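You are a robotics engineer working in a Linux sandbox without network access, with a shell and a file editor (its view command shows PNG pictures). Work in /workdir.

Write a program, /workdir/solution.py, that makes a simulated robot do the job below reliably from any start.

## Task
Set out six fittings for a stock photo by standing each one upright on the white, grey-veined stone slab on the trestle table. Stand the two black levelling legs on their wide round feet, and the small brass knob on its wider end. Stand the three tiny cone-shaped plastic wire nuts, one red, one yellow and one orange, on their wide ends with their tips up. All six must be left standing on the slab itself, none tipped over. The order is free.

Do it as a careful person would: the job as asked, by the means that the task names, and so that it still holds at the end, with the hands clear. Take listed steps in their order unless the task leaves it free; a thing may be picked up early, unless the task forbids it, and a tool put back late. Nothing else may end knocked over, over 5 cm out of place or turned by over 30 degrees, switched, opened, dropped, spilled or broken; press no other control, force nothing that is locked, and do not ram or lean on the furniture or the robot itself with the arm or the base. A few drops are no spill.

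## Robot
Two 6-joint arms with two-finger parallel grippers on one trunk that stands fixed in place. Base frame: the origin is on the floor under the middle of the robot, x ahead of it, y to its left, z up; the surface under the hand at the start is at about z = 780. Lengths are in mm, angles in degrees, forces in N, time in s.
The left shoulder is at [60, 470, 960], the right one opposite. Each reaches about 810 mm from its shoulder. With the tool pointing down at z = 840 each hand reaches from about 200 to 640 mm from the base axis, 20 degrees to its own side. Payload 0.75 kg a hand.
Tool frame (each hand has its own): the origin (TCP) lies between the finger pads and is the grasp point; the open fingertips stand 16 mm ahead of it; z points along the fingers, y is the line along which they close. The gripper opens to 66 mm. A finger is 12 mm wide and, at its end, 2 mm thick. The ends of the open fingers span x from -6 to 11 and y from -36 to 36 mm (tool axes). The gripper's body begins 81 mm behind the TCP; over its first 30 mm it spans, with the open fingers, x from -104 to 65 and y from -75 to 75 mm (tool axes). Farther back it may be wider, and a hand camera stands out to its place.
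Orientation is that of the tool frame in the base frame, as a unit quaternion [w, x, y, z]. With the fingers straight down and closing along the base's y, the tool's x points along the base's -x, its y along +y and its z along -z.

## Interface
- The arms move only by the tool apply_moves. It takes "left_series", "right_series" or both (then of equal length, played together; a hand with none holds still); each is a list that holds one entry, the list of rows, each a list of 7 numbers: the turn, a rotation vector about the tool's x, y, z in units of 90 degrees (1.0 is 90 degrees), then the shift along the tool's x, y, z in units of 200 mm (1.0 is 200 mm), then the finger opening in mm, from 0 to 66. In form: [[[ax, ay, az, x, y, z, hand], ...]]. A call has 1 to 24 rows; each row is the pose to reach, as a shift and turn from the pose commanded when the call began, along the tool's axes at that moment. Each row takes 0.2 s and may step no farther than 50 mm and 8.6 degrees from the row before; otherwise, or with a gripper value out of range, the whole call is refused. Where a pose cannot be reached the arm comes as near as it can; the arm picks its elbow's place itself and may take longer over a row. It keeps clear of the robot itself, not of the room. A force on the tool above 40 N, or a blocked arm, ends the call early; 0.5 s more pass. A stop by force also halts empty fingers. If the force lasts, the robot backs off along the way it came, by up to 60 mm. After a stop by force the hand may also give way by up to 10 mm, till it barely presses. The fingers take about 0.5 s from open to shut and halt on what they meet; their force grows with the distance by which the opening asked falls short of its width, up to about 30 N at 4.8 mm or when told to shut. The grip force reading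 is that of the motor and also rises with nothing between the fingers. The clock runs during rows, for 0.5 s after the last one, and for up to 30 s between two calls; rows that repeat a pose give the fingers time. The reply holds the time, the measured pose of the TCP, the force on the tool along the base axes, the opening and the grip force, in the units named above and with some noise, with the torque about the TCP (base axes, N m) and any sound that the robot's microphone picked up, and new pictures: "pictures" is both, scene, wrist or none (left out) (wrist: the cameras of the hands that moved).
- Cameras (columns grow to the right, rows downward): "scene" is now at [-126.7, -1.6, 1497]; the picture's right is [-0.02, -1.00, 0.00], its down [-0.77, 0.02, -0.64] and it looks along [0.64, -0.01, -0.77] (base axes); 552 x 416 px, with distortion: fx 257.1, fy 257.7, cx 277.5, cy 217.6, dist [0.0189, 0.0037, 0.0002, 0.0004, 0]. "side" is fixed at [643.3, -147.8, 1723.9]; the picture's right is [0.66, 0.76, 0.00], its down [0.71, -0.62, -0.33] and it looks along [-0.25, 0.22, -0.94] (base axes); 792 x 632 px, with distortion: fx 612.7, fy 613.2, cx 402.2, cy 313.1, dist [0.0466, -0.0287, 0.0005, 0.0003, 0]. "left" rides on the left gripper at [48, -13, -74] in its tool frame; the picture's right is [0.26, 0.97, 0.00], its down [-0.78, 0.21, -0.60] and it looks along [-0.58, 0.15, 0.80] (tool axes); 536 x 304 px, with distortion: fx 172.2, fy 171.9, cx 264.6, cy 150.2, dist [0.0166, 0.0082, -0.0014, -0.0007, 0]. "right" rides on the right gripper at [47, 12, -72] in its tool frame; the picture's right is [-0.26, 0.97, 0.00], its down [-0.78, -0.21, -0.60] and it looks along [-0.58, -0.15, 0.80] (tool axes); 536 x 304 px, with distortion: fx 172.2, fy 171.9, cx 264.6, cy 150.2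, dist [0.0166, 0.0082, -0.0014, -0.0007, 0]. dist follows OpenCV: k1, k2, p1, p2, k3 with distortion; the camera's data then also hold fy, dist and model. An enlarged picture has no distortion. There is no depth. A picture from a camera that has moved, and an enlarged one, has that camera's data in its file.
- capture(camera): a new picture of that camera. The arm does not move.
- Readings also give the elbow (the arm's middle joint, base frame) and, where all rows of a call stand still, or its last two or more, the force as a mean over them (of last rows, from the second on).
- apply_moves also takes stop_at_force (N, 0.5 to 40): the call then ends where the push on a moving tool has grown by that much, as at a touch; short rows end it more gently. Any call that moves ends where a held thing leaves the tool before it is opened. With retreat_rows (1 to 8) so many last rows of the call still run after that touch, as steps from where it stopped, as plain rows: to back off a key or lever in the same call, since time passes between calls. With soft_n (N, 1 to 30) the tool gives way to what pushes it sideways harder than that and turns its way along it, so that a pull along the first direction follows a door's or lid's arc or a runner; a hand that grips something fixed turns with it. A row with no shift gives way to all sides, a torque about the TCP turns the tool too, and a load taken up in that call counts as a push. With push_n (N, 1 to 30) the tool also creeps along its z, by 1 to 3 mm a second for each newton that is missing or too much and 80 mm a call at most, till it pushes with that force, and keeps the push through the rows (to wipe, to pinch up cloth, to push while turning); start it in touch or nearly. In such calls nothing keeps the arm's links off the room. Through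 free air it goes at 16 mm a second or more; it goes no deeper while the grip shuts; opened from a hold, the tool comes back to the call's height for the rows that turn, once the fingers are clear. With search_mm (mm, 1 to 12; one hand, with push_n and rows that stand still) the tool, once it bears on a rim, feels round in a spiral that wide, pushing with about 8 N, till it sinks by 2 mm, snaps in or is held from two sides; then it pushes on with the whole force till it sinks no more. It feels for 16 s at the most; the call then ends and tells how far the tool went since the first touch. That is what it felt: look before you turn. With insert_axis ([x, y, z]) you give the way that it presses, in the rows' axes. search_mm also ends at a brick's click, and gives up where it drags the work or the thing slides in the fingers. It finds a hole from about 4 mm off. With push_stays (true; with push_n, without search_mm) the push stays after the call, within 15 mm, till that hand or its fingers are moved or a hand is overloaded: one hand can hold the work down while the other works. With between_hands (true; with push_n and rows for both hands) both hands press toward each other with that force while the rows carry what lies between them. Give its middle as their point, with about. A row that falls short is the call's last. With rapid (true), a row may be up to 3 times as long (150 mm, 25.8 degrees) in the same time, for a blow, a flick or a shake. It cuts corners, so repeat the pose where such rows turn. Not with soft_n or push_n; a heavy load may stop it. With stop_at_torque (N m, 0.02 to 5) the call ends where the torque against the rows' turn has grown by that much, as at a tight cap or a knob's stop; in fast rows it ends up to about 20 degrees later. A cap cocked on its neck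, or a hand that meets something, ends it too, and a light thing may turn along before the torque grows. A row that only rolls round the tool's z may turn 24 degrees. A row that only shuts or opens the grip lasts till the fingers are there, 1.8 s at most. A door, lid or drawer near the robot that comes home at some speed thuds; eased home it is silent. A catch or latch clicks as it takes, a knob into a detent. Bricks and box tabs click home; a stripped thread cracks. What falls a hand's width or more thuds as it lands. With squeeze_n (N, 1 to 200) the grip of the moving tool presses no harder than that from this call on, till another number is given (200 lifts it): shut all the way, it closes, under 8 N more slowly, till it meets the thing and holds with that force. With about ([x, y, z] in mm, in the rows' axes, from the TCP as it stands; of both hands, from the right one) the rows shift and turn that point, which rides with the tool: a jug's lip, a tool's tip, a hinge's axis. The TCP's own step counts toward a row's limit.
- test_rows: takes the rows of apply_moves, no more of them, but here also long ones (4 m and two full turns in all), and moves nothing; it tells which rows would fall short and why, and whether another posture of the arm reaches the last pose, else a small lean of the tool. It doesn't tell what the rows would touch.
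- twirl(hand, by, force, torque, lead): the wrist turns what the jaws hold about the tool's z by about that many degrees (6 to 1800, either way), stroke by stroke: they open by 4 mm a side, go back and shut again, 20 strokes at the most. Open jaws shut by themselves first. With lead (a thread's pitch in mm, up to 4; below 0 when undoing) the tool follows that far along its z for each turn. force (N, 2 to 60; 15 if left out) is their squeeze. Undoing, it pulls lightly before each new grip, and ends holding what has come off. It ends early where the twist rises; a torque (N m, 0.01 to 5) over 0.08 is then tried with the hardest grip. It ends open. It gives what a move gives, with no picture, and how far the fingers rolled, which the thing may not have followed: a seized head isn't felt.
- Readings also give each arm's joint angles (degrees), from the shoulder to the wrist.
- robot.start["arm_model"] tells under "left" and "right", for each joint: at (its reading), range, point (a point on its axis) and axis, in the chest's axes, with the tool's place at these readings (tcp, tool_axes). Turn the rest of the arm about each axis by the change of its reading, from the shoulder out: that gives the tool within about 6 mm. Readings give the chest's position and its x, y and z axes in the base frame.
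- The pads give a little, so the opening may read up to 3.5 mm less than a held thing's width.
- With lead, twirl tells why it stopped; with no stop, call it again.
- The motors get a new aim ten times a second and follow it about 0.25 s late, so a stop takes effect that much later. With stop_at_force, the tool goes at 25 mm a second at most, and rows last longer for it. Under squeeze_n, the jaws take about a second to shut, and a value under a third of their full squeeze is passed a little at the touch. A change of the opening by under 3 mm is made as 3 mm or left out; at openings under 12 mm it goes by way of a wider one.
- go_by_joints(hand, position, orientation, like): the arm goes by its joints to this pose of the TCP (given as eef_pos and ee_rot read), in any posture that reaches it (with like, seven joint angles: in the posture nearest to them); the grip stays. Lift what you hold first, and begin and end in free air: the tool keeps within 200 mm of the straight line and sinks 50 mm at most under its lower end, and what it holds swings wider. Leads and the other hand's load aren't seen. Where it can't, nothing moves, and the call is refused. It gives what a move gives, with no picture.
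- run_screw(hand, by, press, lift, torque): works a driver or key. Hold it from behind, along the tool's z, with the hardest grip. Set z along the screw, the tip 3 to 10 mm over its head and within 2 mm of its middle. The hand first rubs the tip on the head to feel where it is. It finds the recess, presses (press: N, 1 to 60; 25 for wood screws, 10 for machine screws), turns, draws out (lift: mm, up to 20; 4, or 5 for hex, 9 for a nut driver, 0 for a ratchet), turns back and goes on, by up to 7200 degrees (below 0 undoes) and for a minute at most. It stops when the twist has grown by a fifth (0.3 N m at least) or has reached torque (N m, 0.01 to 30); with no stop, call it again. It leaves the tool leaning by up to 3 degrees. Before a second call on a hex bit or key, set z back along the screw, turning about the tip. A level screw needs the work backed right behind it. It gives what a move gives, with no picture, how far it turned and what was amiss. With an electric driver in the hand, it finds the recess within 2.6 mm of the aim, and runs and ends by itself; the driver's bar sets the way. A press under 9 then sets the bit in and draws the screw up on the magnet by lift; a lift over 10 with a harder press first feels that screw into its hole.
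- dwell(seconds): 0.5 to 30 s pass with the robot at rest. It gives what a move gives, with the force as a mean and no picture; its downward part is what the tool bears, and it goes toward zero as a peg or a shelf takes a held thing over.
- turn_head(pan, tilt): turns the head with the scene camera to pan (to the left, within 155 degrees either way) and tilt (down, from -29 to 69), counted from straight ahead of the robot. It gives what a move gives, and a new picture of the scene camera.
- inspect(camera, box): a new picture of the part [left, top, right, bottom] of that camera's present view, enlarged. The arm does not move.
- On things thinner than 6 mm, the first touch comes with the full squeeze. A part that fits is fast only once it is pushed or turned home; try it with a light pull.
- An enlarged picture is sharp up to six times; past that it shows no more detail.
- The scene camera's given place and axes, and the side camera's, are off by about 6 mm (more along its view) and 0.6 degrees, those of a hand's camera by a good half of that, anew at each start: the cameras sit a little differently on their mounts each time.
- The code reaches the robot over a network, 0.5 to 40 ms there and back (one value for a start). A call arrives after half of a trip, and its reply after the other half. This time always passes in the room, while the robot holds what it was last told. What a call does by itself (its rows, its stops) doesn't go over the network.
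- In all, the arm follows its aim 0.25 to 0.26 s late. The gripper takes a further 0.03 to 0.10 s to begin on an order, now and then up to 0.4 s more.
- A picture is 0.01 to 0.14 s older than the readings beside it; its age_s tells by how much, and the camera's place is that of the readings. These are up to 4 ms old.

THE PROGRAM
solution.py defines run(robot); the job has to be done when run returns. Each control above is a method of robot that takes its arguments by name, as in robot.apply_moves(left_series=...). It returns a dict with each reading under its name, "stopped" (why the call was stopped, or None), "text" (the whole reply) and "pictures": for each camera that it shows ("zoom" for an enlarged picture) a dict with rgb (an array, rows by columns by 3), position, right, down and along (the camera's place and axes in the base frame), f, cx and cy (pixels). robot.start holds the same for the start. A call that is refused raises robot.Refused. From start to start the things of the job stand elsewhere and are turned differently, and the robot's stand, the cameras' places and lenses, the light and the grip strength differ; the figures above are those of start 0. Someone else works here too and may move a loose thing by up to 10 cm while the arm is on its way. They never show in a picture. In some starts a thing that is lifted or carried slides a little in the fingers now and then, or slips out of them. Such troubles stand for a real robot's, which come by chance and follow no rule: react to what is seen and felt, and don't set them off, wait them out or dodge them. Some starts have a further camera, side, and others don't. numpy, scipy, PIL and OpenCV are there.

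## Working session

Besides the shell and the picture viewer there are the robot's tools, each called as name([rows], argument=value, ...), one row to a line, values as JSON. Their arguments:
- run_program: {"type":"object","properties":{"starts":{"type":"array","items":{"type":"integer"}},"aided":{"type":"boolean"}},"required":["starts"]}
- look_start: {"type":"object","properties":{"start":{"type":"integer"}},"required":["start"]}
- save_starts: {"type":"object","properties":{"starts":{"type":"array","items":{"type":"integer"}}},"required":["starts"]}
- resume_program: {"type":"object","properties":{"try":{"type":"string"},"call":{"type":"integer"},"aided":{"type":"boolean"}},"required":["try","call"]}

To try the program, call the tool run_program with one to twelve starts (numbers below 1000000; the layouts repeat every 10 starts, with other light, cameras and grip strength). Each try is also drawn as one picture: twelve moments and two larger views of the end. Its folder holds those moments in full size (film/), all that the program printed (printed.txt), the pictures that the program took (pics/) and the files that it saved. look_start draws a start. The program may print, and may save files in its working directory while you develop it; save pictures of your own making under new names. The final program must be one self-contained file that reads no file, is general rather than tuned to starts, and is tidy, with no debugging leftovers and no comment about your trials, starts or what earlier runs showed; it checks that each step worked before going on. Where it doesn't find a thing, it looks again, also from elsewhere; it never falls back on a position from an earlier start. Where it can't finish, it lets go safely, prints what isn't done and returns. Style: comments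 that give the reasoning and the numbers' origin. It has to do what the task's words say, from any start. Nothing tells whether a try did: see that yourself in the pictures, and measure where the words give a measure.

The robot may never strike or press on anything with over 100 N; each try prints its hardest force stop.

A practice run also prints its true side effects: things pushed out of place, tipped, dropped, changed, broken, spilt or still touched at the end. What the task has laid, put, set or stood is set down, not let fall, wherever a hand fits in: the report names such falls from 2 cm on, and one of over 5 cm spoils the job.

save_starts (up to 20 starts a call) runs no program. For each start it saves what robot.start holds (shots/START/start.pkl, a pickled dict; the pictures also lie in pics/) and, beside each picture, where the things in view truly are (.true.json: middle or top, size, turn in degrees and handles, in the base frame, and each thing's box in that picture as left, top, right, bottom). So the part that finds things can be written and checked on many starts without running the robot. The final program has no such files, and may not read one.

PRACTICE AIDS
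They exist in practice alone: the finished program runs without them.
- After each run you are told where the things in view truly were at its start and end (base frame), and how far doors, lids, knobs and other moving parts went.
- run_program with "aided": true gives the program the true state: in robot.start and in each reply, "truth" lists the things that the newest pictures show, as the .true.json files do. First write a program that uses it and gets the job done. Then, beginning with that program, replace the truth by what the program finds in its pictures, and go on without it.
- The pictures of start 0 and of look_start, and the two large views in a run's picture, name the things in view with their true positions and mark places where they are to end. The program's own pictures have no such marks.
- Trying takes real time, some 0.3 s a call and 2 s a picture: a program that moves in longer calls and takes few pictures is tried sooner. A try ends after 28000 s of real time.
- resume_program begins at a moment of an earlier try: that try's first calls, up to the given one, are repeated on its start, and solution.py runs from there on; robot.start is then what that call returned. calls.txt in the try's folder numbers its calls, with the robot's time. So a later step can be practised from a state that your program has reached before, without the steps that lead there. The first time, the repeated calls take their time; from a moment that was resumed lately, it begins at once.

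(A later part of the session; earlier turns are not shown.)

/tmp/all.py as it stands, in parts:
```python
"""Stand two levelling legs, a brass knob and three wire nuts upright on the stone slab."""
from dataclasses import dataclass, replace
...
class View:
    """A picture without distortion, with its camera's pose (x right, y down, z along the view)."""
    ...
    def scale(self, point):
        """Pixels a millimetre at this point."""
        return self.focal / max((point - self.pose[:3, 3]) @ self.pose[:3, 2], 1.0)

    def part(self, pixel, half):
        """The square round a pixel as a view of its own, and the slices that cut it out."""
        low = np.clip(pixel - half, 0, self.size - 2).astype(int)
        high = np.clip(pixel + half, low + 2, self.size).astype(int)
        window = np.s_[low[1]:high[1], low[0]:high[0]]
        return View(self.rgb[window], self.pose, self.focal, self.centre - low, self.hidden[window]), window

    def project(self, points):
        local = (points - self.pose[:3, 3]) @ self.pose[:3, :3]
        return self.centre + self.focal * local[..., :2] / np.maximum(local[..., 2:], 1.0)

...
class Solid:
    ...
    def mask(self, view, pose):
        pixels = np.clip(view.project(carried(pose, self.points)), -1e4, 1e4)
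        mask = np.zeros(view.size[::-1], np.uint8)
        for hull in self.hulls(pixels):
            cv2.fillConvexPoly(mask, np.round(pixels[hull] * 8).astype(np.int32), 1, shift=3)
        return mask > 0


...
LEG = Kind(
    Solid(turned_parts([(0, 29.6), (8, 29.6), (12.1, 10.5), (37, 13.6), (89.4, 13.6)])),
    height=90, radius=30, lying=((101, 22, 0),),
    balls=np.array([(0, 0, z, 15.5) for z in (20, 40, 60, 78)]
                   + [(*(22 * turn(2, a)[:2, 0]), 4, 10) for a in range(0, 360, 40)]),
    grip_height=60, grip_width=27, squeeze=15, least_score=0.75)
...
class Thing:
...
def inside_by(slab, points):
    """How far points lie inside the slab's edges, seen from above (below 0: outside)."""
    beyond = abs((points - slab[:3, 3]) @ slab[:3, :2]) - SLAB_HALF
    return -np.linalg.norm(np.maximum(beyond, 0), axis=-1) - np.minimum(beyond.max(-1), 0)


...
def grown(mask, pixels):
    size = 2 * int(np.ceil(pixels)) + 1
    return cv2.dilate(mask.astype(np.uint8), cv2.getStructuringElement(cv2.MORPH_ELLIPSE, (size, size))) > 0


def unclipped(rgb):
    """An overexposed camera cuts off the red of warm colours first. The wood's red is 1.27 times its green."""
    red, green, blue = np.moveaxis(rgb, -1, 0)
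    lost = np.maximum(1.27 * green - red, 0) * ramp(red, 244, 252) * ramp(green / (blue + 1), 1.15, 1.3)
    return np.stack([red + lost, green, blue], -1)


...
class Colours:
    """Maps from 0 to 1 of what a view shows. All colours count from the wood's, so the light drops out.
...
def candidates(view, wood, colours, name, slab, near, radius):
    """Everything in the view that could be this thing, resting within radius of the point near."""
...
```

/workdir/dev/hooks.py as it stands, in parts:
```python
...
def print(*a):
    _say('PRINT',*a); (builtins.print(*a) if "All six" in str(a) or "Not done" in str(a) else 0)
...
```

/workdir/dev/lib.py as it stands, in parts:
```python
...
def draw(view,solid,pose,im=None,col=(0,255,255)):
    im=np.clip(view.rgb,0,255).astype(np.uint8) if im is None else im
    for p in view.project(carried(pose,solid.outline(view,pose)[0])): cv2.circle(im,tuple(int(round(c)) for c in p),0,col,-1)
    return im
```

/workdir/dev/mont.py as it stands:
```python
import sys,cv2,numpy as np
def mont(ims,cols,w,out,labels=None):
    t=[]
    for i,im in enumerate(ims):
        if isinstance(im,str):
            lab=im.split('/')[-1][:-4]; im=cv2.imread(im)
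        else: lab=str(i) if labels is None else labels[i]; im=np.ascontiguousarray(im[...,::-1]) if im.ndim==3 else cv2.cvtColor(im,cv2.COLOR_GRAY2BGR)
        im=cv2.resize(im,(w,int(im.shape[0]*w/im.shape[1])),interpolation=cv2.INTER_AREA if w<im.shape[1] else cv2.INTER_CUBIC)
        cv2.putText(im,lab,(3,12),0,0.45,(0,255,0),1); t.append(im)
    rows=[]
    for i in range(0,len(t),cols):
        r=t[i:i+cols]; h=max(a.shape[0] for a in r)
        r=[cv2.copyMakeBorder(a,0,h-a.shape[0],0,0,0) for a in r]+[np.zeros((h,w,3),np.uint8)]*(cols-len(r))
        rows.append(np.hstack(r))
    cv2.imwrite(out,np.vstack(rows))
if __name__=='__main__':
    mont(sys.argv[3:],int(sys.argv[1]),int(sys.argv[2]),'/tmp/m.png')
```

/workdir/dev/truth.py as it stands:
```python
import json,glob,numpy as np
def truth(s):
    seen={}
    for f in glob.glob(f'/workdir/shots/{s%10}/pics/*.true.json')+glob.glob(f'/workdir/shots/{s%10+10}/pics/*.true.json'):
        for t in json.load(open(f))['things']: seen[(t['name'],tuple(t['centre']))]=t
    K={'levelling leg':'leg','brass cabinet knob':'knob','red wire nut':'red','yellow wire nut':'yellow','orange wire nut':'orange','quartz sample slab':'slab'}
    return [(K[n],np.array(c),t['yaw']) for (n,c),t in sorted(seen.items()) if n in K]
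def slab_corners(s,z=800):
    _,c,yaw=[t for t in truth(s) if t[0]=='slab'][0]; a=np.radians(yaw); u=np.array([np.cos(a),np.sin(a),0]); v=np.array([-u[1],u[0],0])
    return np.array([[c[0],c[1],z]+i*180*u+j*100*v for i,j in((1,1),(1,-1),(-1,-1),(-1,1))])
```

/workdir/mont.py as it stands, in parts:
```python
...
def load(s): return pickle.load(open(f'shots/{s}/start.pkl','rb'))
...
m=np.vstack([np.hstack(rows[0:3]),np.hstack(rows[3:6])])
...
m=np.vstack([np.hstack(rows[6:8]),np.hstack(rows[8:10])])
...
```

```bash
cd /workdir && cat src/f_job.py
```

```text
# ---------------------------------------------------------------- the survey

class Head:
    def __init__(self, robot):
        self.robot, self.camera = robot, Camera(robot, "scene")
        self.pose, self.wood, self.levelled = None, None, False
        self.supports = []    # places known to have the table under them

    def turn(self, pan, tilt):
        self.pose = camera_pose(self.robot.turn_head(pan=pan, tilt=tilt)["pictures"]["scene"])

    def survey(self):
        # At a focal length of 1000 px a millimetre takes about a pixel, which shows a wire nut's shape.
        view = self.camera.mosaic(self.pose, WORK_AREA, 1000)
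        self.wood = wood_colour(view, WORK_AREA)
        colours = Colours(view, self.wood)
        spread = [15, 15, 0.1, 0.01, 0.01, 3] if self.levelled else [15, 15, 15, 0.6, 0.6, 3]
        seen, share = fit_slab(view, colours, search_slab(view, colours), spread)
        if share < 0.7:
            raise Setback("the slab does not show")
        slab = pose_of(np.r_[seen[:2, 3], SLAB_Z], turn(2, heading_of(seen[:3, 0])))
        if not self.levelled:
            # The slab is level and of a known size, which takes most of the error out of the camera's pose.
            true = slab @ np.linalg.inv(seen) @ view.pose
            self.camera.mount, view.pose, self.levelled = np.linalg.inv(view.pose) @ true, true, True
        things = [replace(thing, surveyed=thing.middle) for thing in sight(view, self.wood, slab, WORK_AREA.mean(0), 750)]
        return Scene(slab, things, *self.rest_of_table(view, colours, slab, things), view.pose[:3, 3])

    def rest_of_table(self, view, colours, slab, things):
        """Balls round the dark tools on the table, the bare spots, and the area known to be table."""
        self.supports += [thing.middle for thing in things] + list(carried(slab, SLAB.points))
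        table = cv2.convexHull(np.array(self.supports, np.float32)[:, :2].copy())
        known = np.any([SLAB.mask(view, slab)] + [thing.kind.solid.mask(view, thing.pose) for thing in things], axis=0)
        known = view.sample(grown(known, 5).astype(np.float32), WORK_AREA) > 0
        wood = view.sample(colours.wood, WORK_AREA) > 0.5
        dark = view.sample(cv2.erode(view.rgb[..., 0], np.ones((3, 3))), WORK_AREA, 255) < 0.45 * self.wood[0]
        depth = depth_in(table, WORK_AREA)
        clutter = WORK_AREA[dark & ~known & (depth > -150) & (WORK_AREA[:, 0] > table[:, 0, 0].min() - 15)]
        taken = WORK_AREA[~wood & ~known]
        bare = (depth > 0) & (inside_by(slab, WORK_AREA) < -50) & (cdist(WORK_AREA, taken).min(1, initial=999) > 50)
        # Nothing that lies on this table is over 60 mm high near the fittings.
        return np.c_[clutter + 38 * UP, np.full(len(clutter), 22)], WORK_AREA[bare], table


# ---------------------------------------------------------------- moving one thing

def close_view(arm, thing, rim=25):
    return arm.look(thing.middle, 1.1 * thing.kind.height + 2 * rim)


def anchored(arm, thing):
    """Learn from a thing that both the head and this hand have seen; gives it in the corrected frame."""
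    if thing.surveyed is None:
        return thing
    in_tool = carried(np.linalg.inv(arm.pose), thing.middle[None])
    arm.learn(thing.middle[None], thing.surveyed[None], 1.5 if thing.upright else 3)
    return replace(thing, pose=shifted(thing.pose, carried(arm.pose, in_tool)[0] - thing.middle))


def find_again(arm, scene, thing):
    """The thing as the hand camera sees it, near where it should be."""
    view = close_view(arm, thing, 40)

    def astray(other):
        apart = np.linalg.norm(view.project(other.middle) - view.project(thing.middle)) / view.scale(thing.middle)
        return apart + 15 * (other.name != thing.name)

    seen = min(sight(view, arm.wood, scene.slab, thing.middle, thing.kind.height / 2 + 50, thing), key=astray, default=None)
    # The arm's own error is up to 15 mm here; twice that means that the thing has gone elsewhere.
    if seen is None or astray(seen) > 30:
        raise Setback(f"the {thing.name} is not where it was")
    seen = with_wings(view, arm.wood, seen)
    return anchored(arm, replace(seen, close=True, surveyed=thing.surveyed if seen.is_like(thing) else None))


def follow(arm, thing):
    """The thing's pose brought up to date from nearer by."""
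    seen = refine(close_view(arm, thing), arm.wood, thing, [4, 4, 3, 1, 1, 10])
    if seen.score < 0.3:
        raise Setback(f"the {thing.name} is no longer before the fingers")
    return seen


def take(arm, thing, axes):
    """Go in along the fingers, correcting the aim by the hand camera, and grip. Gives the thing as last seen."""
    arm.glide(backed(grasp_pose(thing, axes), 50))
    thing, beyond = anchored(arm, follow(arm, thing)), np.zeros(3)
    # Friction makes tiny corrections overshoot, but a whole approach ends alike each time. So one that
    # misses is made again, aimed that much beyond the goal.
    for attempt in range(4):
        arm.glide(shifted(backed(grasp_pose(thing, axes), 16), beyond), step=5)
        thing = follow(arm, thing)
        goal = grasp_pose(thing, axes)
        arm.glide(shifted(goal, beyond), step=5)
        beyond += 0.8 * np.clip((goal - arm.pose)[:3, 3], -3, 3)
        thing = follow(arm, thing) if attempt else anchored(arm, follow(arm, thing))
        # Along the jaws a miss matters least: they push the thing to their middle.
        miss = np.linalg.norm((grasp_pose(thing, axes) - arm.pose)[:3, 3] @ axes * [1, 0.7, 1])
        if miss < 1.5 + 0.5 * attempt:
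            break
    else:
        raise Setback(f"the fingers do not get round the {thing.name}")
    arm.set_fingers(0, rows=6, squeeze_n=thing.kind.squeeze)
    if not arm.holding:
        raise Setback(f"the fingers missed the {thing.name}")
    return thing


def check_hold(arm, name, hold):
    """The held thing's pose in the tool's frame, as it is now."""
    thing = Thing(name, arm.pose @ hold)
    if not arm.holding:
        raise Setback(f"the {name} has slipped out of the fingers")
    view = close_view(arm, thing)
    for _ in range(2):
        thing = refine(view, arm.wood, thing, [4, 4, 4, 8, 8, 25])
    return np.linalg.inv(arm.pose) @ thing.pose


def at_slab_edge(arm, thing):
    """Wood shows on a ring 4 mm round the thing's wide end. Stone is at least 0.2 less warm, even in shadow."""
    view = close_view(arm, thing)
    ring = thing.pose[:3, 3] + (thing.kind.radius + 4) * turn(2, np.arange(0, 360, 5))[:, :, 0]
    covered = view.hidden | grown(thing.kind.solid.mask(view, thing.pose), 2 * view.scale(thing.middle))
    colours = Colours(view, arm.wood)
    wooden = (colours.warmth > -0.12) & (np.maximum(colours.dark, colours.vivid) < 0.5) & ~covered
    return view.sample(wooden.astype(np.float32), ring).mean() > 0.1


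def set_down(arm, name, hold, spot, axes):
    """Lower the thing till the spot bears it, and give it as it then rests."""
    kind = WANTED[name][0]
    arm.glide(shifted(resting_on(spot, axes, kind, hold), 9 * UP), step=4)
    borne = arm.touch_down(22)
    thing = Thing(name, arm.pose @ check_hold(arm, name, hold))
    if not borne or abs(thing.bottom - spot[2]) > 9:
        raise Setback(f"the {name} does not come to rest where it should")
    return thing


def let_go(arm, opening):
    # The fingers first only ease off, so that the thing settles between them.
    arm.set_fingers(min(arm.width + 5, OPEN))
    arm.set_fingers(min(opening, OPEN))
    arm.glide(backed(arm.pose, 40), step=5)


def transfer(move, thing):
    """Take the thing to the move's spot; if that fails with the thing still in hand, put it back."""
    arm, name = move.arm, thing.name
    thing = take(arm, thing, move.grasp[:3, :3])
    hold, origin = np.linalg.inv(arm.pose) @ thing.pose, np.r_[thing.middle[:2], thing.ground]
    passed = [shifted(arm.pose, (move.way[0] - move.grasp)[:3, 3])]
    try:
        arm.glide(passed[0], step=6)
        for pose in move.way[1:]:
            hold = check_hold(arm, name, hold)
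            arm.glide(pose)
            passed.append(pose)
        hold = check_hold(arm, name, hold)
        thing = set_down(arm, name, hold, move.spot, move.place[:3, :3])
        if move.spot[2] == SLAB_Z and at_slab_edge(arm, thing):
            raise Setback(f"the {name} would stand on the slab's edge")
    except Setback:
        if arm.holding:
            arm.glide(*passed[::-1])
            set_down(arm, name, check_hold(arm, name, hold), origin, move.grasp[:3, :3])
        raise
    let_go(arm, opening_for(thing.kind))
    arm.glide(hovering(arm.pose))
    return thing


def withdraw(arm):
    """Put down whatever is still in the hand, draw back along the fingers and park."""
    if arm.holding:
        arm.touch_down(90)
        let_go(arm, arm.width + 24)
    if arm.pose[2, 3] < HIGH_Z - 15:
        arm.glide(hovering(arm.pose))
    if abs(arm.joints - PARKED).max() > 5:
        arm.swing(PARKED)


# ---------------------------------------------------------------- the job

class Job:
    def __init__(self, robot):
        self.head, self.arms = Head(robot), [Arm(robot, "left"), Arm(robot, "right")]
        self.scene, self.moves = None, []
        self.random = np.random.default_rng(1)

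    def park(self, but=None):
        for arm in self.arms:
            if arm is not but:
                withdraw(arm)

    def survey(self):
        """Survey the table. What a hand camera has seen stays valid while the head sees something there."""
        self.park()
        seen = self.head.survey()
        earlier = self.scene or seen
        kept = [thing.confirmed_by(other) for thing in earlier.things for other in seen.things
                if thing.close and seen.in_line(thing, other)]
        unseen = [replace(thing, close=False, surveyed=None) for thing in earlier.things]
        self.scene = replace(seen, things=[], failed=earlier.failed).joined(kept + seen.things + unseen)

    def look_again(self, arm, thing):
        """Put what the hand camera sees in the thing's place in the scene."""
        self.scene = self.scene.without(thing)
        seen = find_again(arm, self.scene, thing)
        self.scene = self.scene.joined([seen])
        return seen

    def face(self, point, aside):
        """Bring the nearer hand's camera to look at a point, from about aside degrees off the straight way."""
        arm = min(self.arms, key=lambda arm: np.linalg.norm(arm.shoulder - point))
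        self.park(but=arm)
        arm.face(point, 170, aside + self.random.uniform(-12, 12))
        return arm

    def look_round(self):
        """Look by hand at whatever the head and a hand have not both seen alike, and search for what is missing."""
        for thing in [thing for thing in self.scene.things if not thing.close or thing.surveyed is None]:
            try:
                # From one side a lying thing may look upright, but not from two.
                thing = self.look_again(self.face(thing.middle, -22), thing)
                if thing.upright:
                    self.look_again(self.face(thing.middle, 22), thing)
            except Setback as setback:
                print(setback)
        points = np.mgrid[350:801:150, -525:526:150, TABLE_Z:TABLE_Z + 1].reshape(3, -1).T
        for point in sorted(points, key=lambda point: -depth_in(self.scene.table, point[None])[0]):
            if self.scene.missing():
                arm = self.face(point, 0)
                seen = sight(arm.look(point, 190), arm.wood, self.scene.slab, point, 130)
                self.scene = self.scene.joined([replace(thing, close=True) for thing in seen
                                                if thing.name in self.scene.missing()])
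        self.park()

    def next_move(self):
        """The next move and the margin (mm) that it keeps from everything else; None if there is none."""
        for margin in (12, 8, 4):
            self.moves = plan(self.scene, self.arms, self.moves, self.random, margin)
            if self.moves:
                return self.moves.pop(0), margin
            for thing in self.scene.todo():
                move = staging_move(self.scene, self.arms, self.arms, thing, self.random, margin)
                if move is not None:
                    return move, margin
        return None

    def hover(self, move, thing):
        move.arm.swing(move.arm.joints_at(hovering(move.grasp)))
        move.arm.set_fingers(opening_for(thing.kind))
        return self.look_again(move.arm, thing)

    def revised(self, move, thing, margin):
        """Only the hand camera shows how a nut's wings stand or just how a thing lies, so the move is chosen anew."""
        scene, arms = self.scene, [move.arm]
        move = (best_move(scene, arms, thing, move.spot[None], margin)
                or best_move(scene, arms, thing, scene.slab_spots(thing.kind), margin)
                or staging_move(scene, arms, self.arms, thing, self.random, margin))
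        if move is None:
            raise Setback(f"the {thing.name} is not as the head camera showed it")
        return move

    def carry_out(self, move, margin):
        arm = move.arm
        try:
            thing = self.hover(move, move.thing)
            if self.scene.is_done(thing):
                return
            planned, move = move, self.revised(move, thing, margin - 3)
            if np.linalg.norm((move.grasp - planned.grasp)[:3, :3]) > 0.05:
                thing = self.hover(move, thing)
            self.scene = self.scene.without(thing)
            self.look_again(arm, transfer(move, thing))
            arm.failures = 0
        except Setback:
            self.scene = replace(self.scene, failed=self.scene.failed + (move.grasp,))
            arm.failures += 1
            arm.aligned = arm.failures < 3    # the fault may lie with what it has learned
            raise

    def step(self):
        """Do the next thing that is to be done; False when there is none."""
        self.survey()
        for arm in self.arms:
            if not arm.aligned:
                arm.align(self.scene.slab, self.random.uniform(-15, 15))
                return True
        choice = self.next_move()
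        if choice is None:
            self.look_round()
            choice = self.next_move()
        if choice is not None:
            self.carry_out(*choice)
        return choice is not None

    def undone(self):
        if self.scene is None:
            return ["the slab was not found"]
        return ([f"a {name} was not found" for name in self.scene.missing()]
                + [f"a {thing.name} does not stand on the slab" for thing in self.scene.todo()])


def run(robot):
    job = Job(robot)
    for arm in job.arms:
        arm.find_camera()
    job.head.turn(0, 48)
    idle = 0
    for _ in range(30):    # nine rounds are enough when nothing goes wrong
        try:
            if not job.step():
                idle += 1
                if idle == 2 or not job.undone():
                    break
        except Setback as setback:
            print(setback)
    for arm in job.arms:
        try:
            withdraw(arm)
        except Setback as setback:
            print(setback)
    print("Not done: " + "; ".join(job.undone()) if job.undone() else "All six fittings stand on the slab.")
```

```bash
cd /workdir && ls dev runs | head -120; cat dev/build.sh; cat dev/lib.py; cat dev/hooks.py; cat dev/drop.py; cat dev/crop.py; cat dev/ed.py
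```

```text
dev:
around.sh
base.py
brief.sh
build.sh
cmp.sh
collect1.py
collect2.py
collect3.py
crop.py
drop.py
ed.py
exp_grip.py
fit_finger.py
fit_finger2.py
fit_obj.py
hooks.py
lib.py
mont.py
prelude.py
showlog.py
stats.py
t_col.py
t_col2.py
t_err.py
t_err2.py
t_err3.py
t_err4.py
t_err5.py
t_err6.py
t_err7.py
t_err8.py
t_find.py
t_learn.py
t_lying.py
t_plan.py
t_slab.py
t_survey.py
t_tilt.py
t_wing.py
t_wing2.py
t_wing3.py
truth.py
vis0.py

runs:
002_start0
003_start0
003_start3
003_start8
004_start16
004_start3
005_start0
005_start12
005_start25
005_start37
006_start0
006_start1
006_start2
006_start3
006_start4
006_start5
006_start6
006_start7
006_start8
006_start9
007_start4
007_start6
007_start9
008_start0
009_start0
009_start1
009_start2
009_start3
009_start4
009_start5
009_start6
009_start7
009_start8
009_start9
010_start3
010_start6
010_start9
011_start1
011_start3
011_start6
011_start9
012_start2
012_start5
012_start6
013_start6
013_start8
014_start6
014_start8
015_start0
015_start3
016_start0
016_start1
016_start5
017_start0
017_start2
017_start3
017_start7
017_start8
017_start9
018_start100
018_start101
018_start102
018_start103
018_start104
018_start105
018_start106
018_start107
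018_start108
018_start109
019_start110
019_start112
019_start116
019_start118
# sh dev/build.sh [drop|prelude "options"]
cd /workdir; cat src/*.py dev/hooks.py > solution.py
if [ "$1" = prelude ]; then cat dev/prelude.py >> solution.py; echo "_PRE.update($2)" >> solution.py; fi
if [ "$1" = drop ]; then cat dev/drop.py >> solution.py; echo "_DROP.update($2)" >> solution.py; fi
python3 -c "import solution"
import sys,glob,pickle,time,numpy as np,cv2
sys.path.insert(0,'/workdir/dev')
from mont import mont
from truth import truth
np.set_printoptions(precision=2,suppress=True,linewidth=200)
import types
S=types.ModuleType('S'); sys.modules['S']=S
exec(compile(''.join(open(f).read() for f in sorted(glob.glob('/workdir/src/*.py'))),'/tmp/all.py','exec'),S.__dict__)
open('/tmp/all.py','w').write(''.join(open(f).read() for f in sorted(glob.glob('/workdir/src/*.py'))))
globals().update({k:v for k,v in S.__dict__.items() if not k.startswith('__')})
def draw(view,solid,pose,im=None,col=(0,255,255)):
    im=np.clip(view.rgb,0,255).astype(np.uint8) if im is None else im
    for p in view.project(carried(pose,solid.outline(view,pose)[0])): cv2.circle(im,tuple(int(round(c)) for c in p),0,col,-1)
    return im


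# ======== development hooks (not part of the final program) ========
import pickle, sys, traceback, builtins
_LOG=[]; _TXT=[]; _S={'t':0,'n':0,'truth':None}
def _say(*a):
    _TXT.append('[%d|%.0fs] '%(_S['n'],_S['t'])+' '.join(str(x) for x in a))
def print(*a):
    _say('PRINT',*a); (builtins.print(*a) if "All six" in str(a) or "Not done" in str(a) else 0)
def _r(x,n=1): return np.round(np.asarray(x,float),n).tolist()
def _pack(v): return (np.clip(v.rgb,0,255).astype(np.uint8),v.pose.copy(),v.focal,v.centre,v.hidden.copy())
def _tilt(p): return round(float(np.degrees(np.arccos(np.clip(p[2,2],-1,1)))),1)
def _true(name,near):
    T=[t for t in _S['truth'] or [] if name.split()[0] in t['name'].split()[:1] and 'size' in t and name.split()[-1] in t['name']]
    if not T: return ''
    t=min(T,key=lambda t:np.linalg.norm(np.array(t['centre'])-near)); return 'TRUE %s yaw %s tilt %s z %s'%(t['centre'],t['yaw'],t.get('tilt'),t.get('foot_top_z'))
class _Robot:
    def __init__(s,r): s._r=r; s.start=r.start; s.Refused=r.Refused
    def __getattr__(s,k):
        f=getattr(s._r,k)
        def g(**kw):
            rep=f(**kw); _S['n']+=1; _S['t']=rep.get('t',_S['t'])
            if 'truth' in rep and k=='inspect': _S['truth']=rep['truth']
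            if k!='inspect': _LOG.append(dict(k='call',n=_S['n'],f=k,kw=kw,rep={a:b for a,b in rep.items() if a not in('pictures','truth')}))
            if rep.get('stopped'): _say('STOPPED',rep['stopped'])
            for l in rep.get('text','').split('\n'):
                if 'sound' in l or 'hear' in l: _say('SOUND',l[:200])
            return rep
        return g
def _wrap(owner,name,after):
    f=owner[name] if isinstance(owner,dict) else getattr(owner,name)
    def g(*a,**k):
        r=f(*a,**k); after(r,*a,**k); return r
    if isinstance(owner,dict): owner[name]=g
    else: setattr(owner,name,g)
_G=globals()
def _look(v,arm,*a): _S['view']=v; _LOG.append(dict(k='look',n=_S['n'],side=arm.side,view=_pack(v),pose=arm.pose,width=arm.width,wood=arm.wood,truth=_S['truth'],fits=[])); _S['last']=_LOG[-1]
_wrap(Arm,'look',_look)
def _mos(v,*a): _S['view']=v; _LOG.append(dict(k='mosaic',n=_S['n'],fits=[])); _S['last']=_LOG[-1]
_wrap(Camera,'mosaic',_mos)
def _fit(tag,t): _S['last']['fits'].append((tag,t.name,t.pose,t.score))
def _surv(sc,head,*a):
    _S['last'].update(view=_pack(_S['view']),wood=head.wood,slab=sc.slab,clutter=sc.clutter,bare=sc.bare)
    for t in sc.things: _fit('survey',t)
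    _say('SURVEY slab',_r(sc.slab[:2,3],0),' '.join('%s%s%s(%d,%d)%.2f'%(t.name[:3],'' if t.upright else '-LYING%d'%t.tilt,'*' if sc.is_done(t) else '',*t.middle[:2],t.score) for t in sc.things))
_wrap(Head,'survey',_surv)
_wrap(Arm,'align',lambda r,a,*s:_say('ALIGN',a.side,_r(a.offsets),'mount',_r(a.camera.mount[:3,3]),round(a.finger_fit,2)))
def _fa(t,arm,scene,old): _fit('again',_S['rawt']); _say('  again',t.name[:3],'raw',_r(_S['raw']-old.middle),_r(t.middle-old.middle),'%.2f'%t.score,'tilt',_tilt(t.pose),'head %d'%heading_of(t.pose[:3,2]),_true(t.name,t.middle))
_wrap(_G,'find_again',_fa)
_wrap(_G,'anchored',lambda r,a,t:_S.update(raw=t.middle,rawt=t))
_wrap(Job,'look_round',lambda r,j:_say('LOOKED ROUND',[t.name[:3] for t in j.scene.things]))
def _fo(t,arm,old):
    _fit('follow',t); h=np.linalg.inv(arm.pose)
    _say('  follow',_r(t.middle-old.middle),'%.2f'%t.score,'miss',_r(carried(h,t.grip_point[None])[0]-PINCH),'z %.1f'%t.pose[2,3],'wing %d'%wrapped(heading_of(t.pose[:3,0])-heading_of(arm.pose[:3,1]),180))
_wrap(_G,'follow',_fo)
def _ch(h,arm,name,old):
    t=Thing(name,arm.pose@h); sc=refine(_S['view'],arm.wood,t,[.01]*6).score; t.score=sc; _fit('hold',t); g=np.array([[0,0,t.kind.grip_height]])
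    _say('  hold w %.1f'%arm.width,'%.2f'%sc,'grip',_r(carried(h,g)[0]-PINCH),'tilt',_tilt(t.pose),'low %.1f'%carried(t.pose,t.kind.solid.points)[:,2].min(),'F',arm.reply[arm.side+'_contact_force'],_true(name,t.middle))
_wrap(_G,'check_hold',_ch)
_wrap(Arm,'touch_down',lambda r,a,*x,**k:_say('  touch',r,'z %.1f'%a.pose[2,3]))
_wrap(Arm,'set_fingers',lambda r,a,o,*x,**k:_say('  fingers %.0f -> %.1f'%(o,a.width),a.reply[a.side+'_gripper_force']))
_co=transfer
def transfer(move,*a):
    _say('MOVE',move.thing.name,move.arm.side,'lean %.0f/%.0f'%(180-_tilt(move.grasp),180-_tilt(move.place)),'from',_r(move.thing.middle[:2],0),'to',_r(move.spot,0),'q',_r(move.arm.joints_at(move.grasp),0),_r(move.arm.joints_at(move.place),0),'way',len(move.way))
    return _co(move,*a)
_run=run
def run(robot):
    try: _run(_Robot(robot))
    finally:
        open('log.txt','w').write('\n'.join(_TXT)+'\n'); pickle.dump(_LOG,open('log.pkl','wb'))

# ======== development: let things fall during the carry ========
_DROP=dict(p=1.0,tilt=45,edge=0.3,names=('nut','knob','leg')); _D=dict(done={},move=None,rng=None)
_tr=transfer
def transfer(move,thing):
    _D['move']=move; _D['n']=0; _D['hold']=np.linalg.inv(move.grasp)@move.thing.pose
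    try: return _tr(move,thing)
    finally: _D['move']=None
_gl=Arm.glide
def _glide(arm,*goals,**k):
    m=_D['move']
    if _D['rng'] is None: _D['rng']=np.random.default_rng(int(abs(arm.robot.start['left_eef_pos'][0]*10))+_DROP.get('seed',0))
    rng=_D['rng']
    if m is not None and arm.holding and goals[0] is m.way[-1] and m.thing.upright and m.thing.name.split()[-1] in _DROP['names'] and _D['done'].get(m.thing.name,0)<WANTED[m.thing.name][1]:
        _D['done'][m.thing.name]=_D['done'].get(m.thing.name,0)+1
        if rng.random()<_DROP['p']:
            P=between(arm.pose,goals[0],3,4); ins=inside_by(_D['slab'],(P@_D['hold'])[:,:3,3]); edge=rng.random()<_DROP['edge']
            p=P[np.argmin(abs(ins+rng.uniform(-0.2,1)*m.thing.kind.radius))] if edge else P[rng.integers(len(P))]
            _gl(arm,p)
            if not edge:
                for _ in range(50):
                    q=p@pose_of(PINCH)@pose_of(rotation=turn(1,rng.uniform(-.4,.4)*_DROP['tilt'])@turn(2,rng.uniform(-2,2)*_DROP['tilt']))@pose_of(-PINCH)
                    if arm.slack(between(p,q,9,4)).min()>0 and _DROP['tilt']*.6<_tilt(q@_D['hold']): _gl(arm,shifted(q,6*UP)); break
            _say('DROP',m.thing.name,'edge' if edge else '',_r((arm.pose@_D['hold'])[:3,3],0),'tilt',_tilt(arm.pose@_D['hold']))
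            arm.set_fingers(min(arm.width+30,OPEN),rows=3); raise Setback('dropped')
    return _gl(arm,*goals,**k)
Arm.glide=_glide
_wrap(Head,'survey',lambda sc,*a:_D.update(slab=sc.slab))
"""python3 dev/crop.py RUN:n[:x,y[:half]] ... : logged views, cut round a place"""
from lib import *
ims=[]; C={}
for a in sys.argv[1:]:
    run,n,*r=a.split(':')
    if run not in C: C[run]=[e for e in pickle.load(open(glob.glob(f'/workdir/runs/{run}*/log.pkl')[0],'rb')) if e['k'] in('look','mosaic') and 'view' in e]
    e=min([e for e in C[run] if not r or e['k']=='mosaic'],key=lambda e:abs(e['n']-int(n))); v=View(*e['view'])
    if r:
        p=np.array([*map(float,r[0].split(',')),815]); v,_=v.part(v.project(p),float(r[1]) if len(r)>1 else 80); z=300/v.size[1]
        v=View(cv2.resize(v.rgb,None,fx=z,fy=z,interpolation=cv2.INTER_CUBIC),v.pose,v.focal*z,(v.centre+.5)*z-.5)
    im=np.clip(v.rgb,0,255).astype(np.uint8).copy()
    for tag,name,pose,score in e['fits']: draw(v,WANTED[name][0].solid,pose,im)
    cv2.putText(im,f'{run[-3:]} {e["n"]}',(24,20),0,0.6,(255,0,0),2); ims.append(im)
import os
mont(ims,int(os.environ.get('C',4)),int(os.environ.get('W',360)),'/tmp/m.png')
def sub(p,old,new):
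    s=open(p).read(); assert s.count(old)>=1,(p,old); open(p,'w').write(s.replace(old,new))
def block(p,a,b,new):
    s=open(p).read(); i=s.index(a); j=s.index(b,i) if b else len(s); open(p,'w').write(s[:i]+new+s[j:])
a,b,c,d,e,f=['/workdir/src/'+n+'.py' for n in 'a_geom b_view c_find d_arm e_plan f_job'.split()]
```

```bash
cd /workdir && cat > dev/t_edge.py <<'E'
from lib import *
cases=[('019_start110',90,508,209),('019_start112',104,520,275),('019_start118',65,525,-28)]
ims=[]
for run,n,x,y in cases:
    L=[e for e in pickle.load(open(f'/workdir/runs/{run}/log.pkl','rb')) if e['k']=='mosaic' and 'view' in e]
    e=min(L,key=lambda e:abs(e['n']-n)); v=View(*e['view']); wood=e['wood']; slab=e['slab']
    col=Colours(v,wood); p=np.array([x,y,815.])
    F=candidates(v,wood,col,'levelling leg',slab,p,90)
    print(run,'inside',inside_by(slab,p))
    for t in F: print('  ',t.middle,'tilt %.0f'%t.tilt,'%.2f'%t.score,'bottom %.0f'%t.bottom)
    w,win=v.part(v.project(p),90); z=2.5
    w2=View(cv2.resize(w.rgb,None,fx=z,fy=z,interpolation=cv2.INTER_CUBIC),w.pose,w.focal*z,(w.centre+.5)*z-.5)
    im=np.clip(w2.rgb,0,255).astype(np.uint8).copy()
    for t in sorted(F,key=lambda t:-t.score)[:1]: draw(w2,LEG.solid,t.pose,im)
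    ims+= [im, np.repeat((cv2.resize(col.dark[win],None,fx=z,fy=z)*255).astype(np.uint8)[...,None],3,2)]
mont(ims,4,360,'/tmp/m.png')
E
cd dev && python3 t_edge.py; grep -n "leg" ../runs/019_start110/printed.txt | head
```

```text
019_start110 inside 14.877244411659987
   [503.46 201.65 844.85] tilt 0 0.66 bottom 800
   [505.98 202.45 842.32] tilt 0 0.59 bottom 797
   [513.12 205.28 821.76] tilt 101 0.43 bottom 800
   [515.33 206.05 820.94] tilt 100 0.33 bottom 798
   [504.36 201.93 844.  ] tilt 0 0.66 bottom 799
   [506.4  202.58 841.92] tilt 0 0.59 bottom 797
   [511.87 204.83 822.93] tilt 101 0.44 bottom 801
   [513.99 205.58 822.06] tilt 100 0.34 bottom 799
   [503.73 201.74 844.6 ] tilt 0 0.66 bottom 800
   [506.1  202.48 842.21] tilt 0 0.59 bottom 797
   [512.73 205.15 822.12] tilt 101 0.43 bottom 800
   [514.94 205.91 821.3 ] tilt 100 0.33 bottom 798
019_start112 inside -50.05014052025871
   [538.35 254.96 825.54] tilt 0 0.18 bottom 781
   [538.73 255.43 826.46] tilt 2 0.05 bottom 781
   [548.16 272.25 802.29] tilt 101 0.60 bottom 780
   [555.18 278.7  801.27] tilt 93 0.39 bottom 774
   [547.63 272.02 802.77] tilt 101 0.60 bottom 781
   [554.73 278.53 801.73] tilt 93 0.39 bottom 774
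   [547.63 272.02 802.77] tilt 101 0.60 bottom 781
   [554.73 278.53 801.73] tilt 93 0.39 bottom 774
019_start118 inside -32.99057263839671
   [537.   -38.18 825.21] tilt 0 0.02 bottom 780
   [531.74 -36.13 823.67] tilt 14 0.04 bottom 773
   [555.62 -26.48 802.21] tilt 101 0.35 bottom 780
   [552.27 -28.91 799.36] tilt 110 0.40 bottom 772
1:Not done: a levelling leg was not found; a brass knob does not stand on the slab; a orange wire nut does not stand on the slab; a yellow wire nut does not stand on the slab
```

View /tmp/m.png

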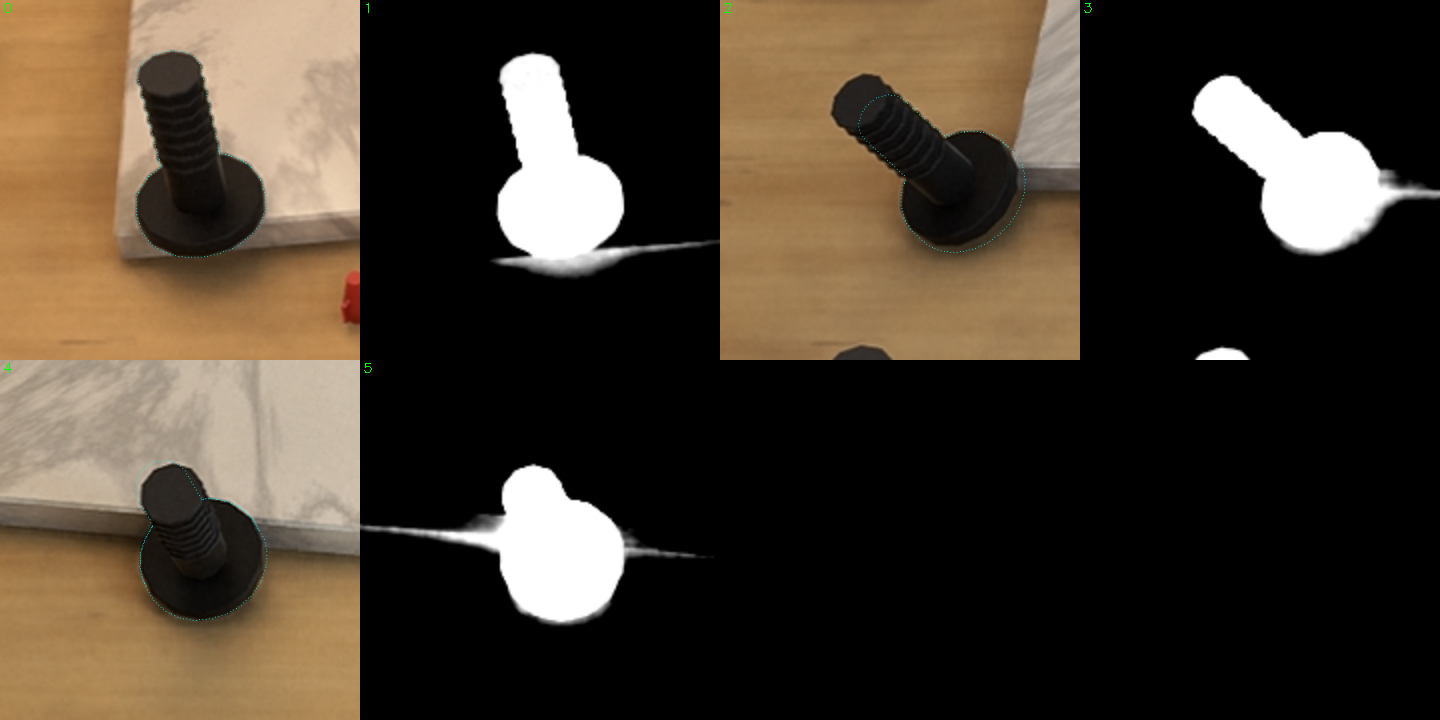

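```bash
cd /workdir && cat > dev/t_dark.py <<'E'
from lib import *
import os
# brightness and warmth in and round the legs, over many surveys and hand views
rows=[]
for run in sorted(glob.glob('/workdir/runs/018_*'))+sorted(glob.glob('/workdir/runs/019_*')):
    L=[e for e in pickle.load(open(run+'/log.pkl','rb')) if e['k'] in('mosaic','look') and 'view' in e and e.get('wood') is not None]
    out={}
    for e in L:
        for tag,name,pose,score in e['fits']:
            if 'leg' not in name or tag not in('survey','again'): continue
            v=View(*e['view']); t=Thing(name,pose); sc=v.scale(t.middle); v,_=v.part(v.project(t.middle),sc*82)
            rgb=cv2.GaussianBlur(unclipped(v.rgb),(0,0),.7); wood=e['wood']
            b=rgb.max(-1)/max(np.percentile(rgb[::3,::3,0],80),.9*wood[0]); w=Colours(v,wood).warmth
            m=LEG.solid.mask(v,pose); ins=~grown(~m,1.5*sc)&~v.hidden; rim=grown(m,4*sc)&~grown(m,1.5*sc)&~v.hidden
            out.setdefault(tag,[]).append([*np.percentile(b[ins],[50,90,99]),*np.percentile(w[ins],[10,50,90]),*np.percentile(b[rim],[1,10]),score])
    for k in out: a=np.array(out[k]); print(run[-3:],k[:3],len(a),'in b',a[:,:3].max(0),'in w',np.median(a[:,3:6],0),'rim',a[:,6:8].min(0),'score %.2f'%a[:,8].min())
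for run,n,pts in [('019_start110',90,[(508,209)]),('019_start118',65,[(525,-28)])]:
    L=[e for e in pickle.load(open(f'/workdir/runs/{run}/log.pkl','rb')) if e['k']=='mosaic' and 'view' in e]
    e=min(L,key=lambda e:abs(e['n']-n)); v=View(*e['view']); wood=e['wood']
    v,_=v.part(v.project(np.array([*pts[0],815.])),90); rgb=cv2.GaussianBlur(unclipped(v.rgb),(0,0),.7)
    b=rgb.max(-1)/max(np.percentile(rgb[::3,::3,0],80),.9*wood[0]); w=Colours(v,wood).warmth
    if '110' in run: print(b[120:140,100]); print(w[120:140,100])
    else: print(b[75:100,62]); print(w[75:100,62])
E
cd dev && python3 t_dark.py
```

```text
100 sur 20 in b [0.15 0.29 0.3 ] in w [-0.56 -0.47 -0.34] rim [0.52 0.66] score 0.93
100 aga 5 in b [0.14 0.27 0.43] in w [-0.54 -0.44 -0.31] rim [0.48 0.53] score 0.91
101 sur 18 in b [0.16 0.3  0.32] in w [-0.57 -0.48 -0.36] rim [0.52 0.61] score 0.95
101 aga 5 in b [0.15 0.27 0.28] in w [-0.57 -0.5  -0.33] rim [0.45 0.54] score 0.93
102 sur 22 in b [0.15 0.32 0.33] in w [-0.62 -0.51 -0.37] rim [0.53 0.61] score 0.93
102 aga 6 in b [0.15 0.3  0.33] in w [-0.61 -0.49 -0.33] rim [0.49 0.58] score 0.96
103 sur 20 in b [0.16 0.33 0.34] in w [-0.57 -0.48 -0.35] rim [0.52 0.6 ] score 0.94
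103 aga 5 in b [0.15 0.34 0.51] in w [-0.65 -0.52 -0.36] rim [0.46 0.54] score 0.90
104 sur 18 in b [0.18 0.33 0.34] in w [-0.51 -0.43 -0.32] rim [0.53 0.64] score 0.93
104 aga 5 in b [0.15 0.36 0.46] in w [-0.55 -0.44 -0.23] rim [0.44 0.56] score 0.89
105 sur 18 in b [0.14 0.32 0.32] in w [-0.52 -0.41 -0.29] rim [0.39 0.56] score 0.92
105 aga 4 in b [0.18 0.31 0.32] in w [-0.59 -0.49 -0.36] rim [0.45 0.55] score 0.95
106 sur 18 in b [0.15 0.31 0.32] in w [-0.61 -0.5  -0.36] rim [0.43 0.56] score 0.92
106 aga 5 in b [0.14 0.28 0.36] in w [-0.56 -0.45 -0.29] rim [0.43 0.53] score 0.94
107 sur 20 in b [0.16 0.3  0.31] in w [-0.61 -0.52 -0.39] rim [0.54 0.65] score 0.93
107 aga 4 in b [0.17 0.31 0.32] in w [-0.57 -0.49 -0.33] rim [0.5  0.57] score 0.97
108 sur 18 in b [0.17 0.33 0.35] in w [-0.58 -0.47 -0.3 ] rim [0.54 0.62] score 0.93
108 aga 6 in b [0.16 0.25 0.49] in w [-0.58 -0.48 -0.36] rim [0.08 0.22] score 0.75
109 sur 18 in b [0.13 0.3  0.31] in w [-0.62 -0.5  -0.4 ] rim [0.51 0.59] score 0.94
109 aga 5 in b [0.17 0.32 0.34] in w [-0.61 -0.49 -0.4 ] rim [0.49 0.56] score 0.96
110 sur 29 in b [0.16 0.33 0.35] in w [-0.53 -0.43 -0.3 ] rim [0.57 0.65] score 0.92
110 aga 4 in b [0.16 0.29 0.3 ] in w [-0.51 -0.41 -0.23] rim [0.28 0.54] score 0.80
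112 sur 29 in b [0.15 0.33 0.34] in w [-0.61 -0.51 -0.38] rim [0.51 0.59] score 0.94
112 aga 6 in b [0.17 0.31 0.99] in w [-0.58 -0.46 -0.33] rim [0.32 0.43] score 0.62
116 sur 30 in b [0.15 0.32 0.33] in w [-0.55 -0.45 -0.32] rim [0.33 0.48] score 0.83
116 aga 6 in b [0.15 0.32 0.72] in w [-0.62 -0.48 -0.24] rim [0.32 0.45] score 0.80
118 sur 19 in b [0.16 0.32 0.33] in w [-0.58 -0.42 -0.25] rim [0.32 0.53] score 0.82
118 aga 5 in b [0.14 0.25 0.33] in w [-0.57 -0.45 -0.31] rim [0.07 0.17] score 0.75
[0.12 0.14 0.13 0.11 0.11 0.11 0.11 0.14 0.23 0.32 0.34 0.34 0.35 0.35 0.36 0.38 0.39 0.42 0.44 0.46]
[-0.44 -0.44 -0.37 -0.26 -0.21 -0.17 -0.09  0.02 -0.08 -0.11 -0.05 -0.05 -0.04 -0.05 -0.06 -0.08 -0.08 -0.09 -0.08 -0.07]
[0.79 0.56 0.41 0.41 0.41 0.41 0.41 0.4  0.39 0.37 0.36 0.33 0.27 0.24 0.25 0.27 0.29 0.34 0.38 0.42 0.46 0.5  0.53 0.55 0.56]
[-0.46 -0.34 -0.18 -0.15 -0.15 -0.16 -0.16 -0.15 -0.15 -0.16 -0.18 -0.16 -0.05  0.12  0.15  0.16  0.18  0.15  0.15  0.16  0.17  0.17  0.19  0.19  0.19]
```

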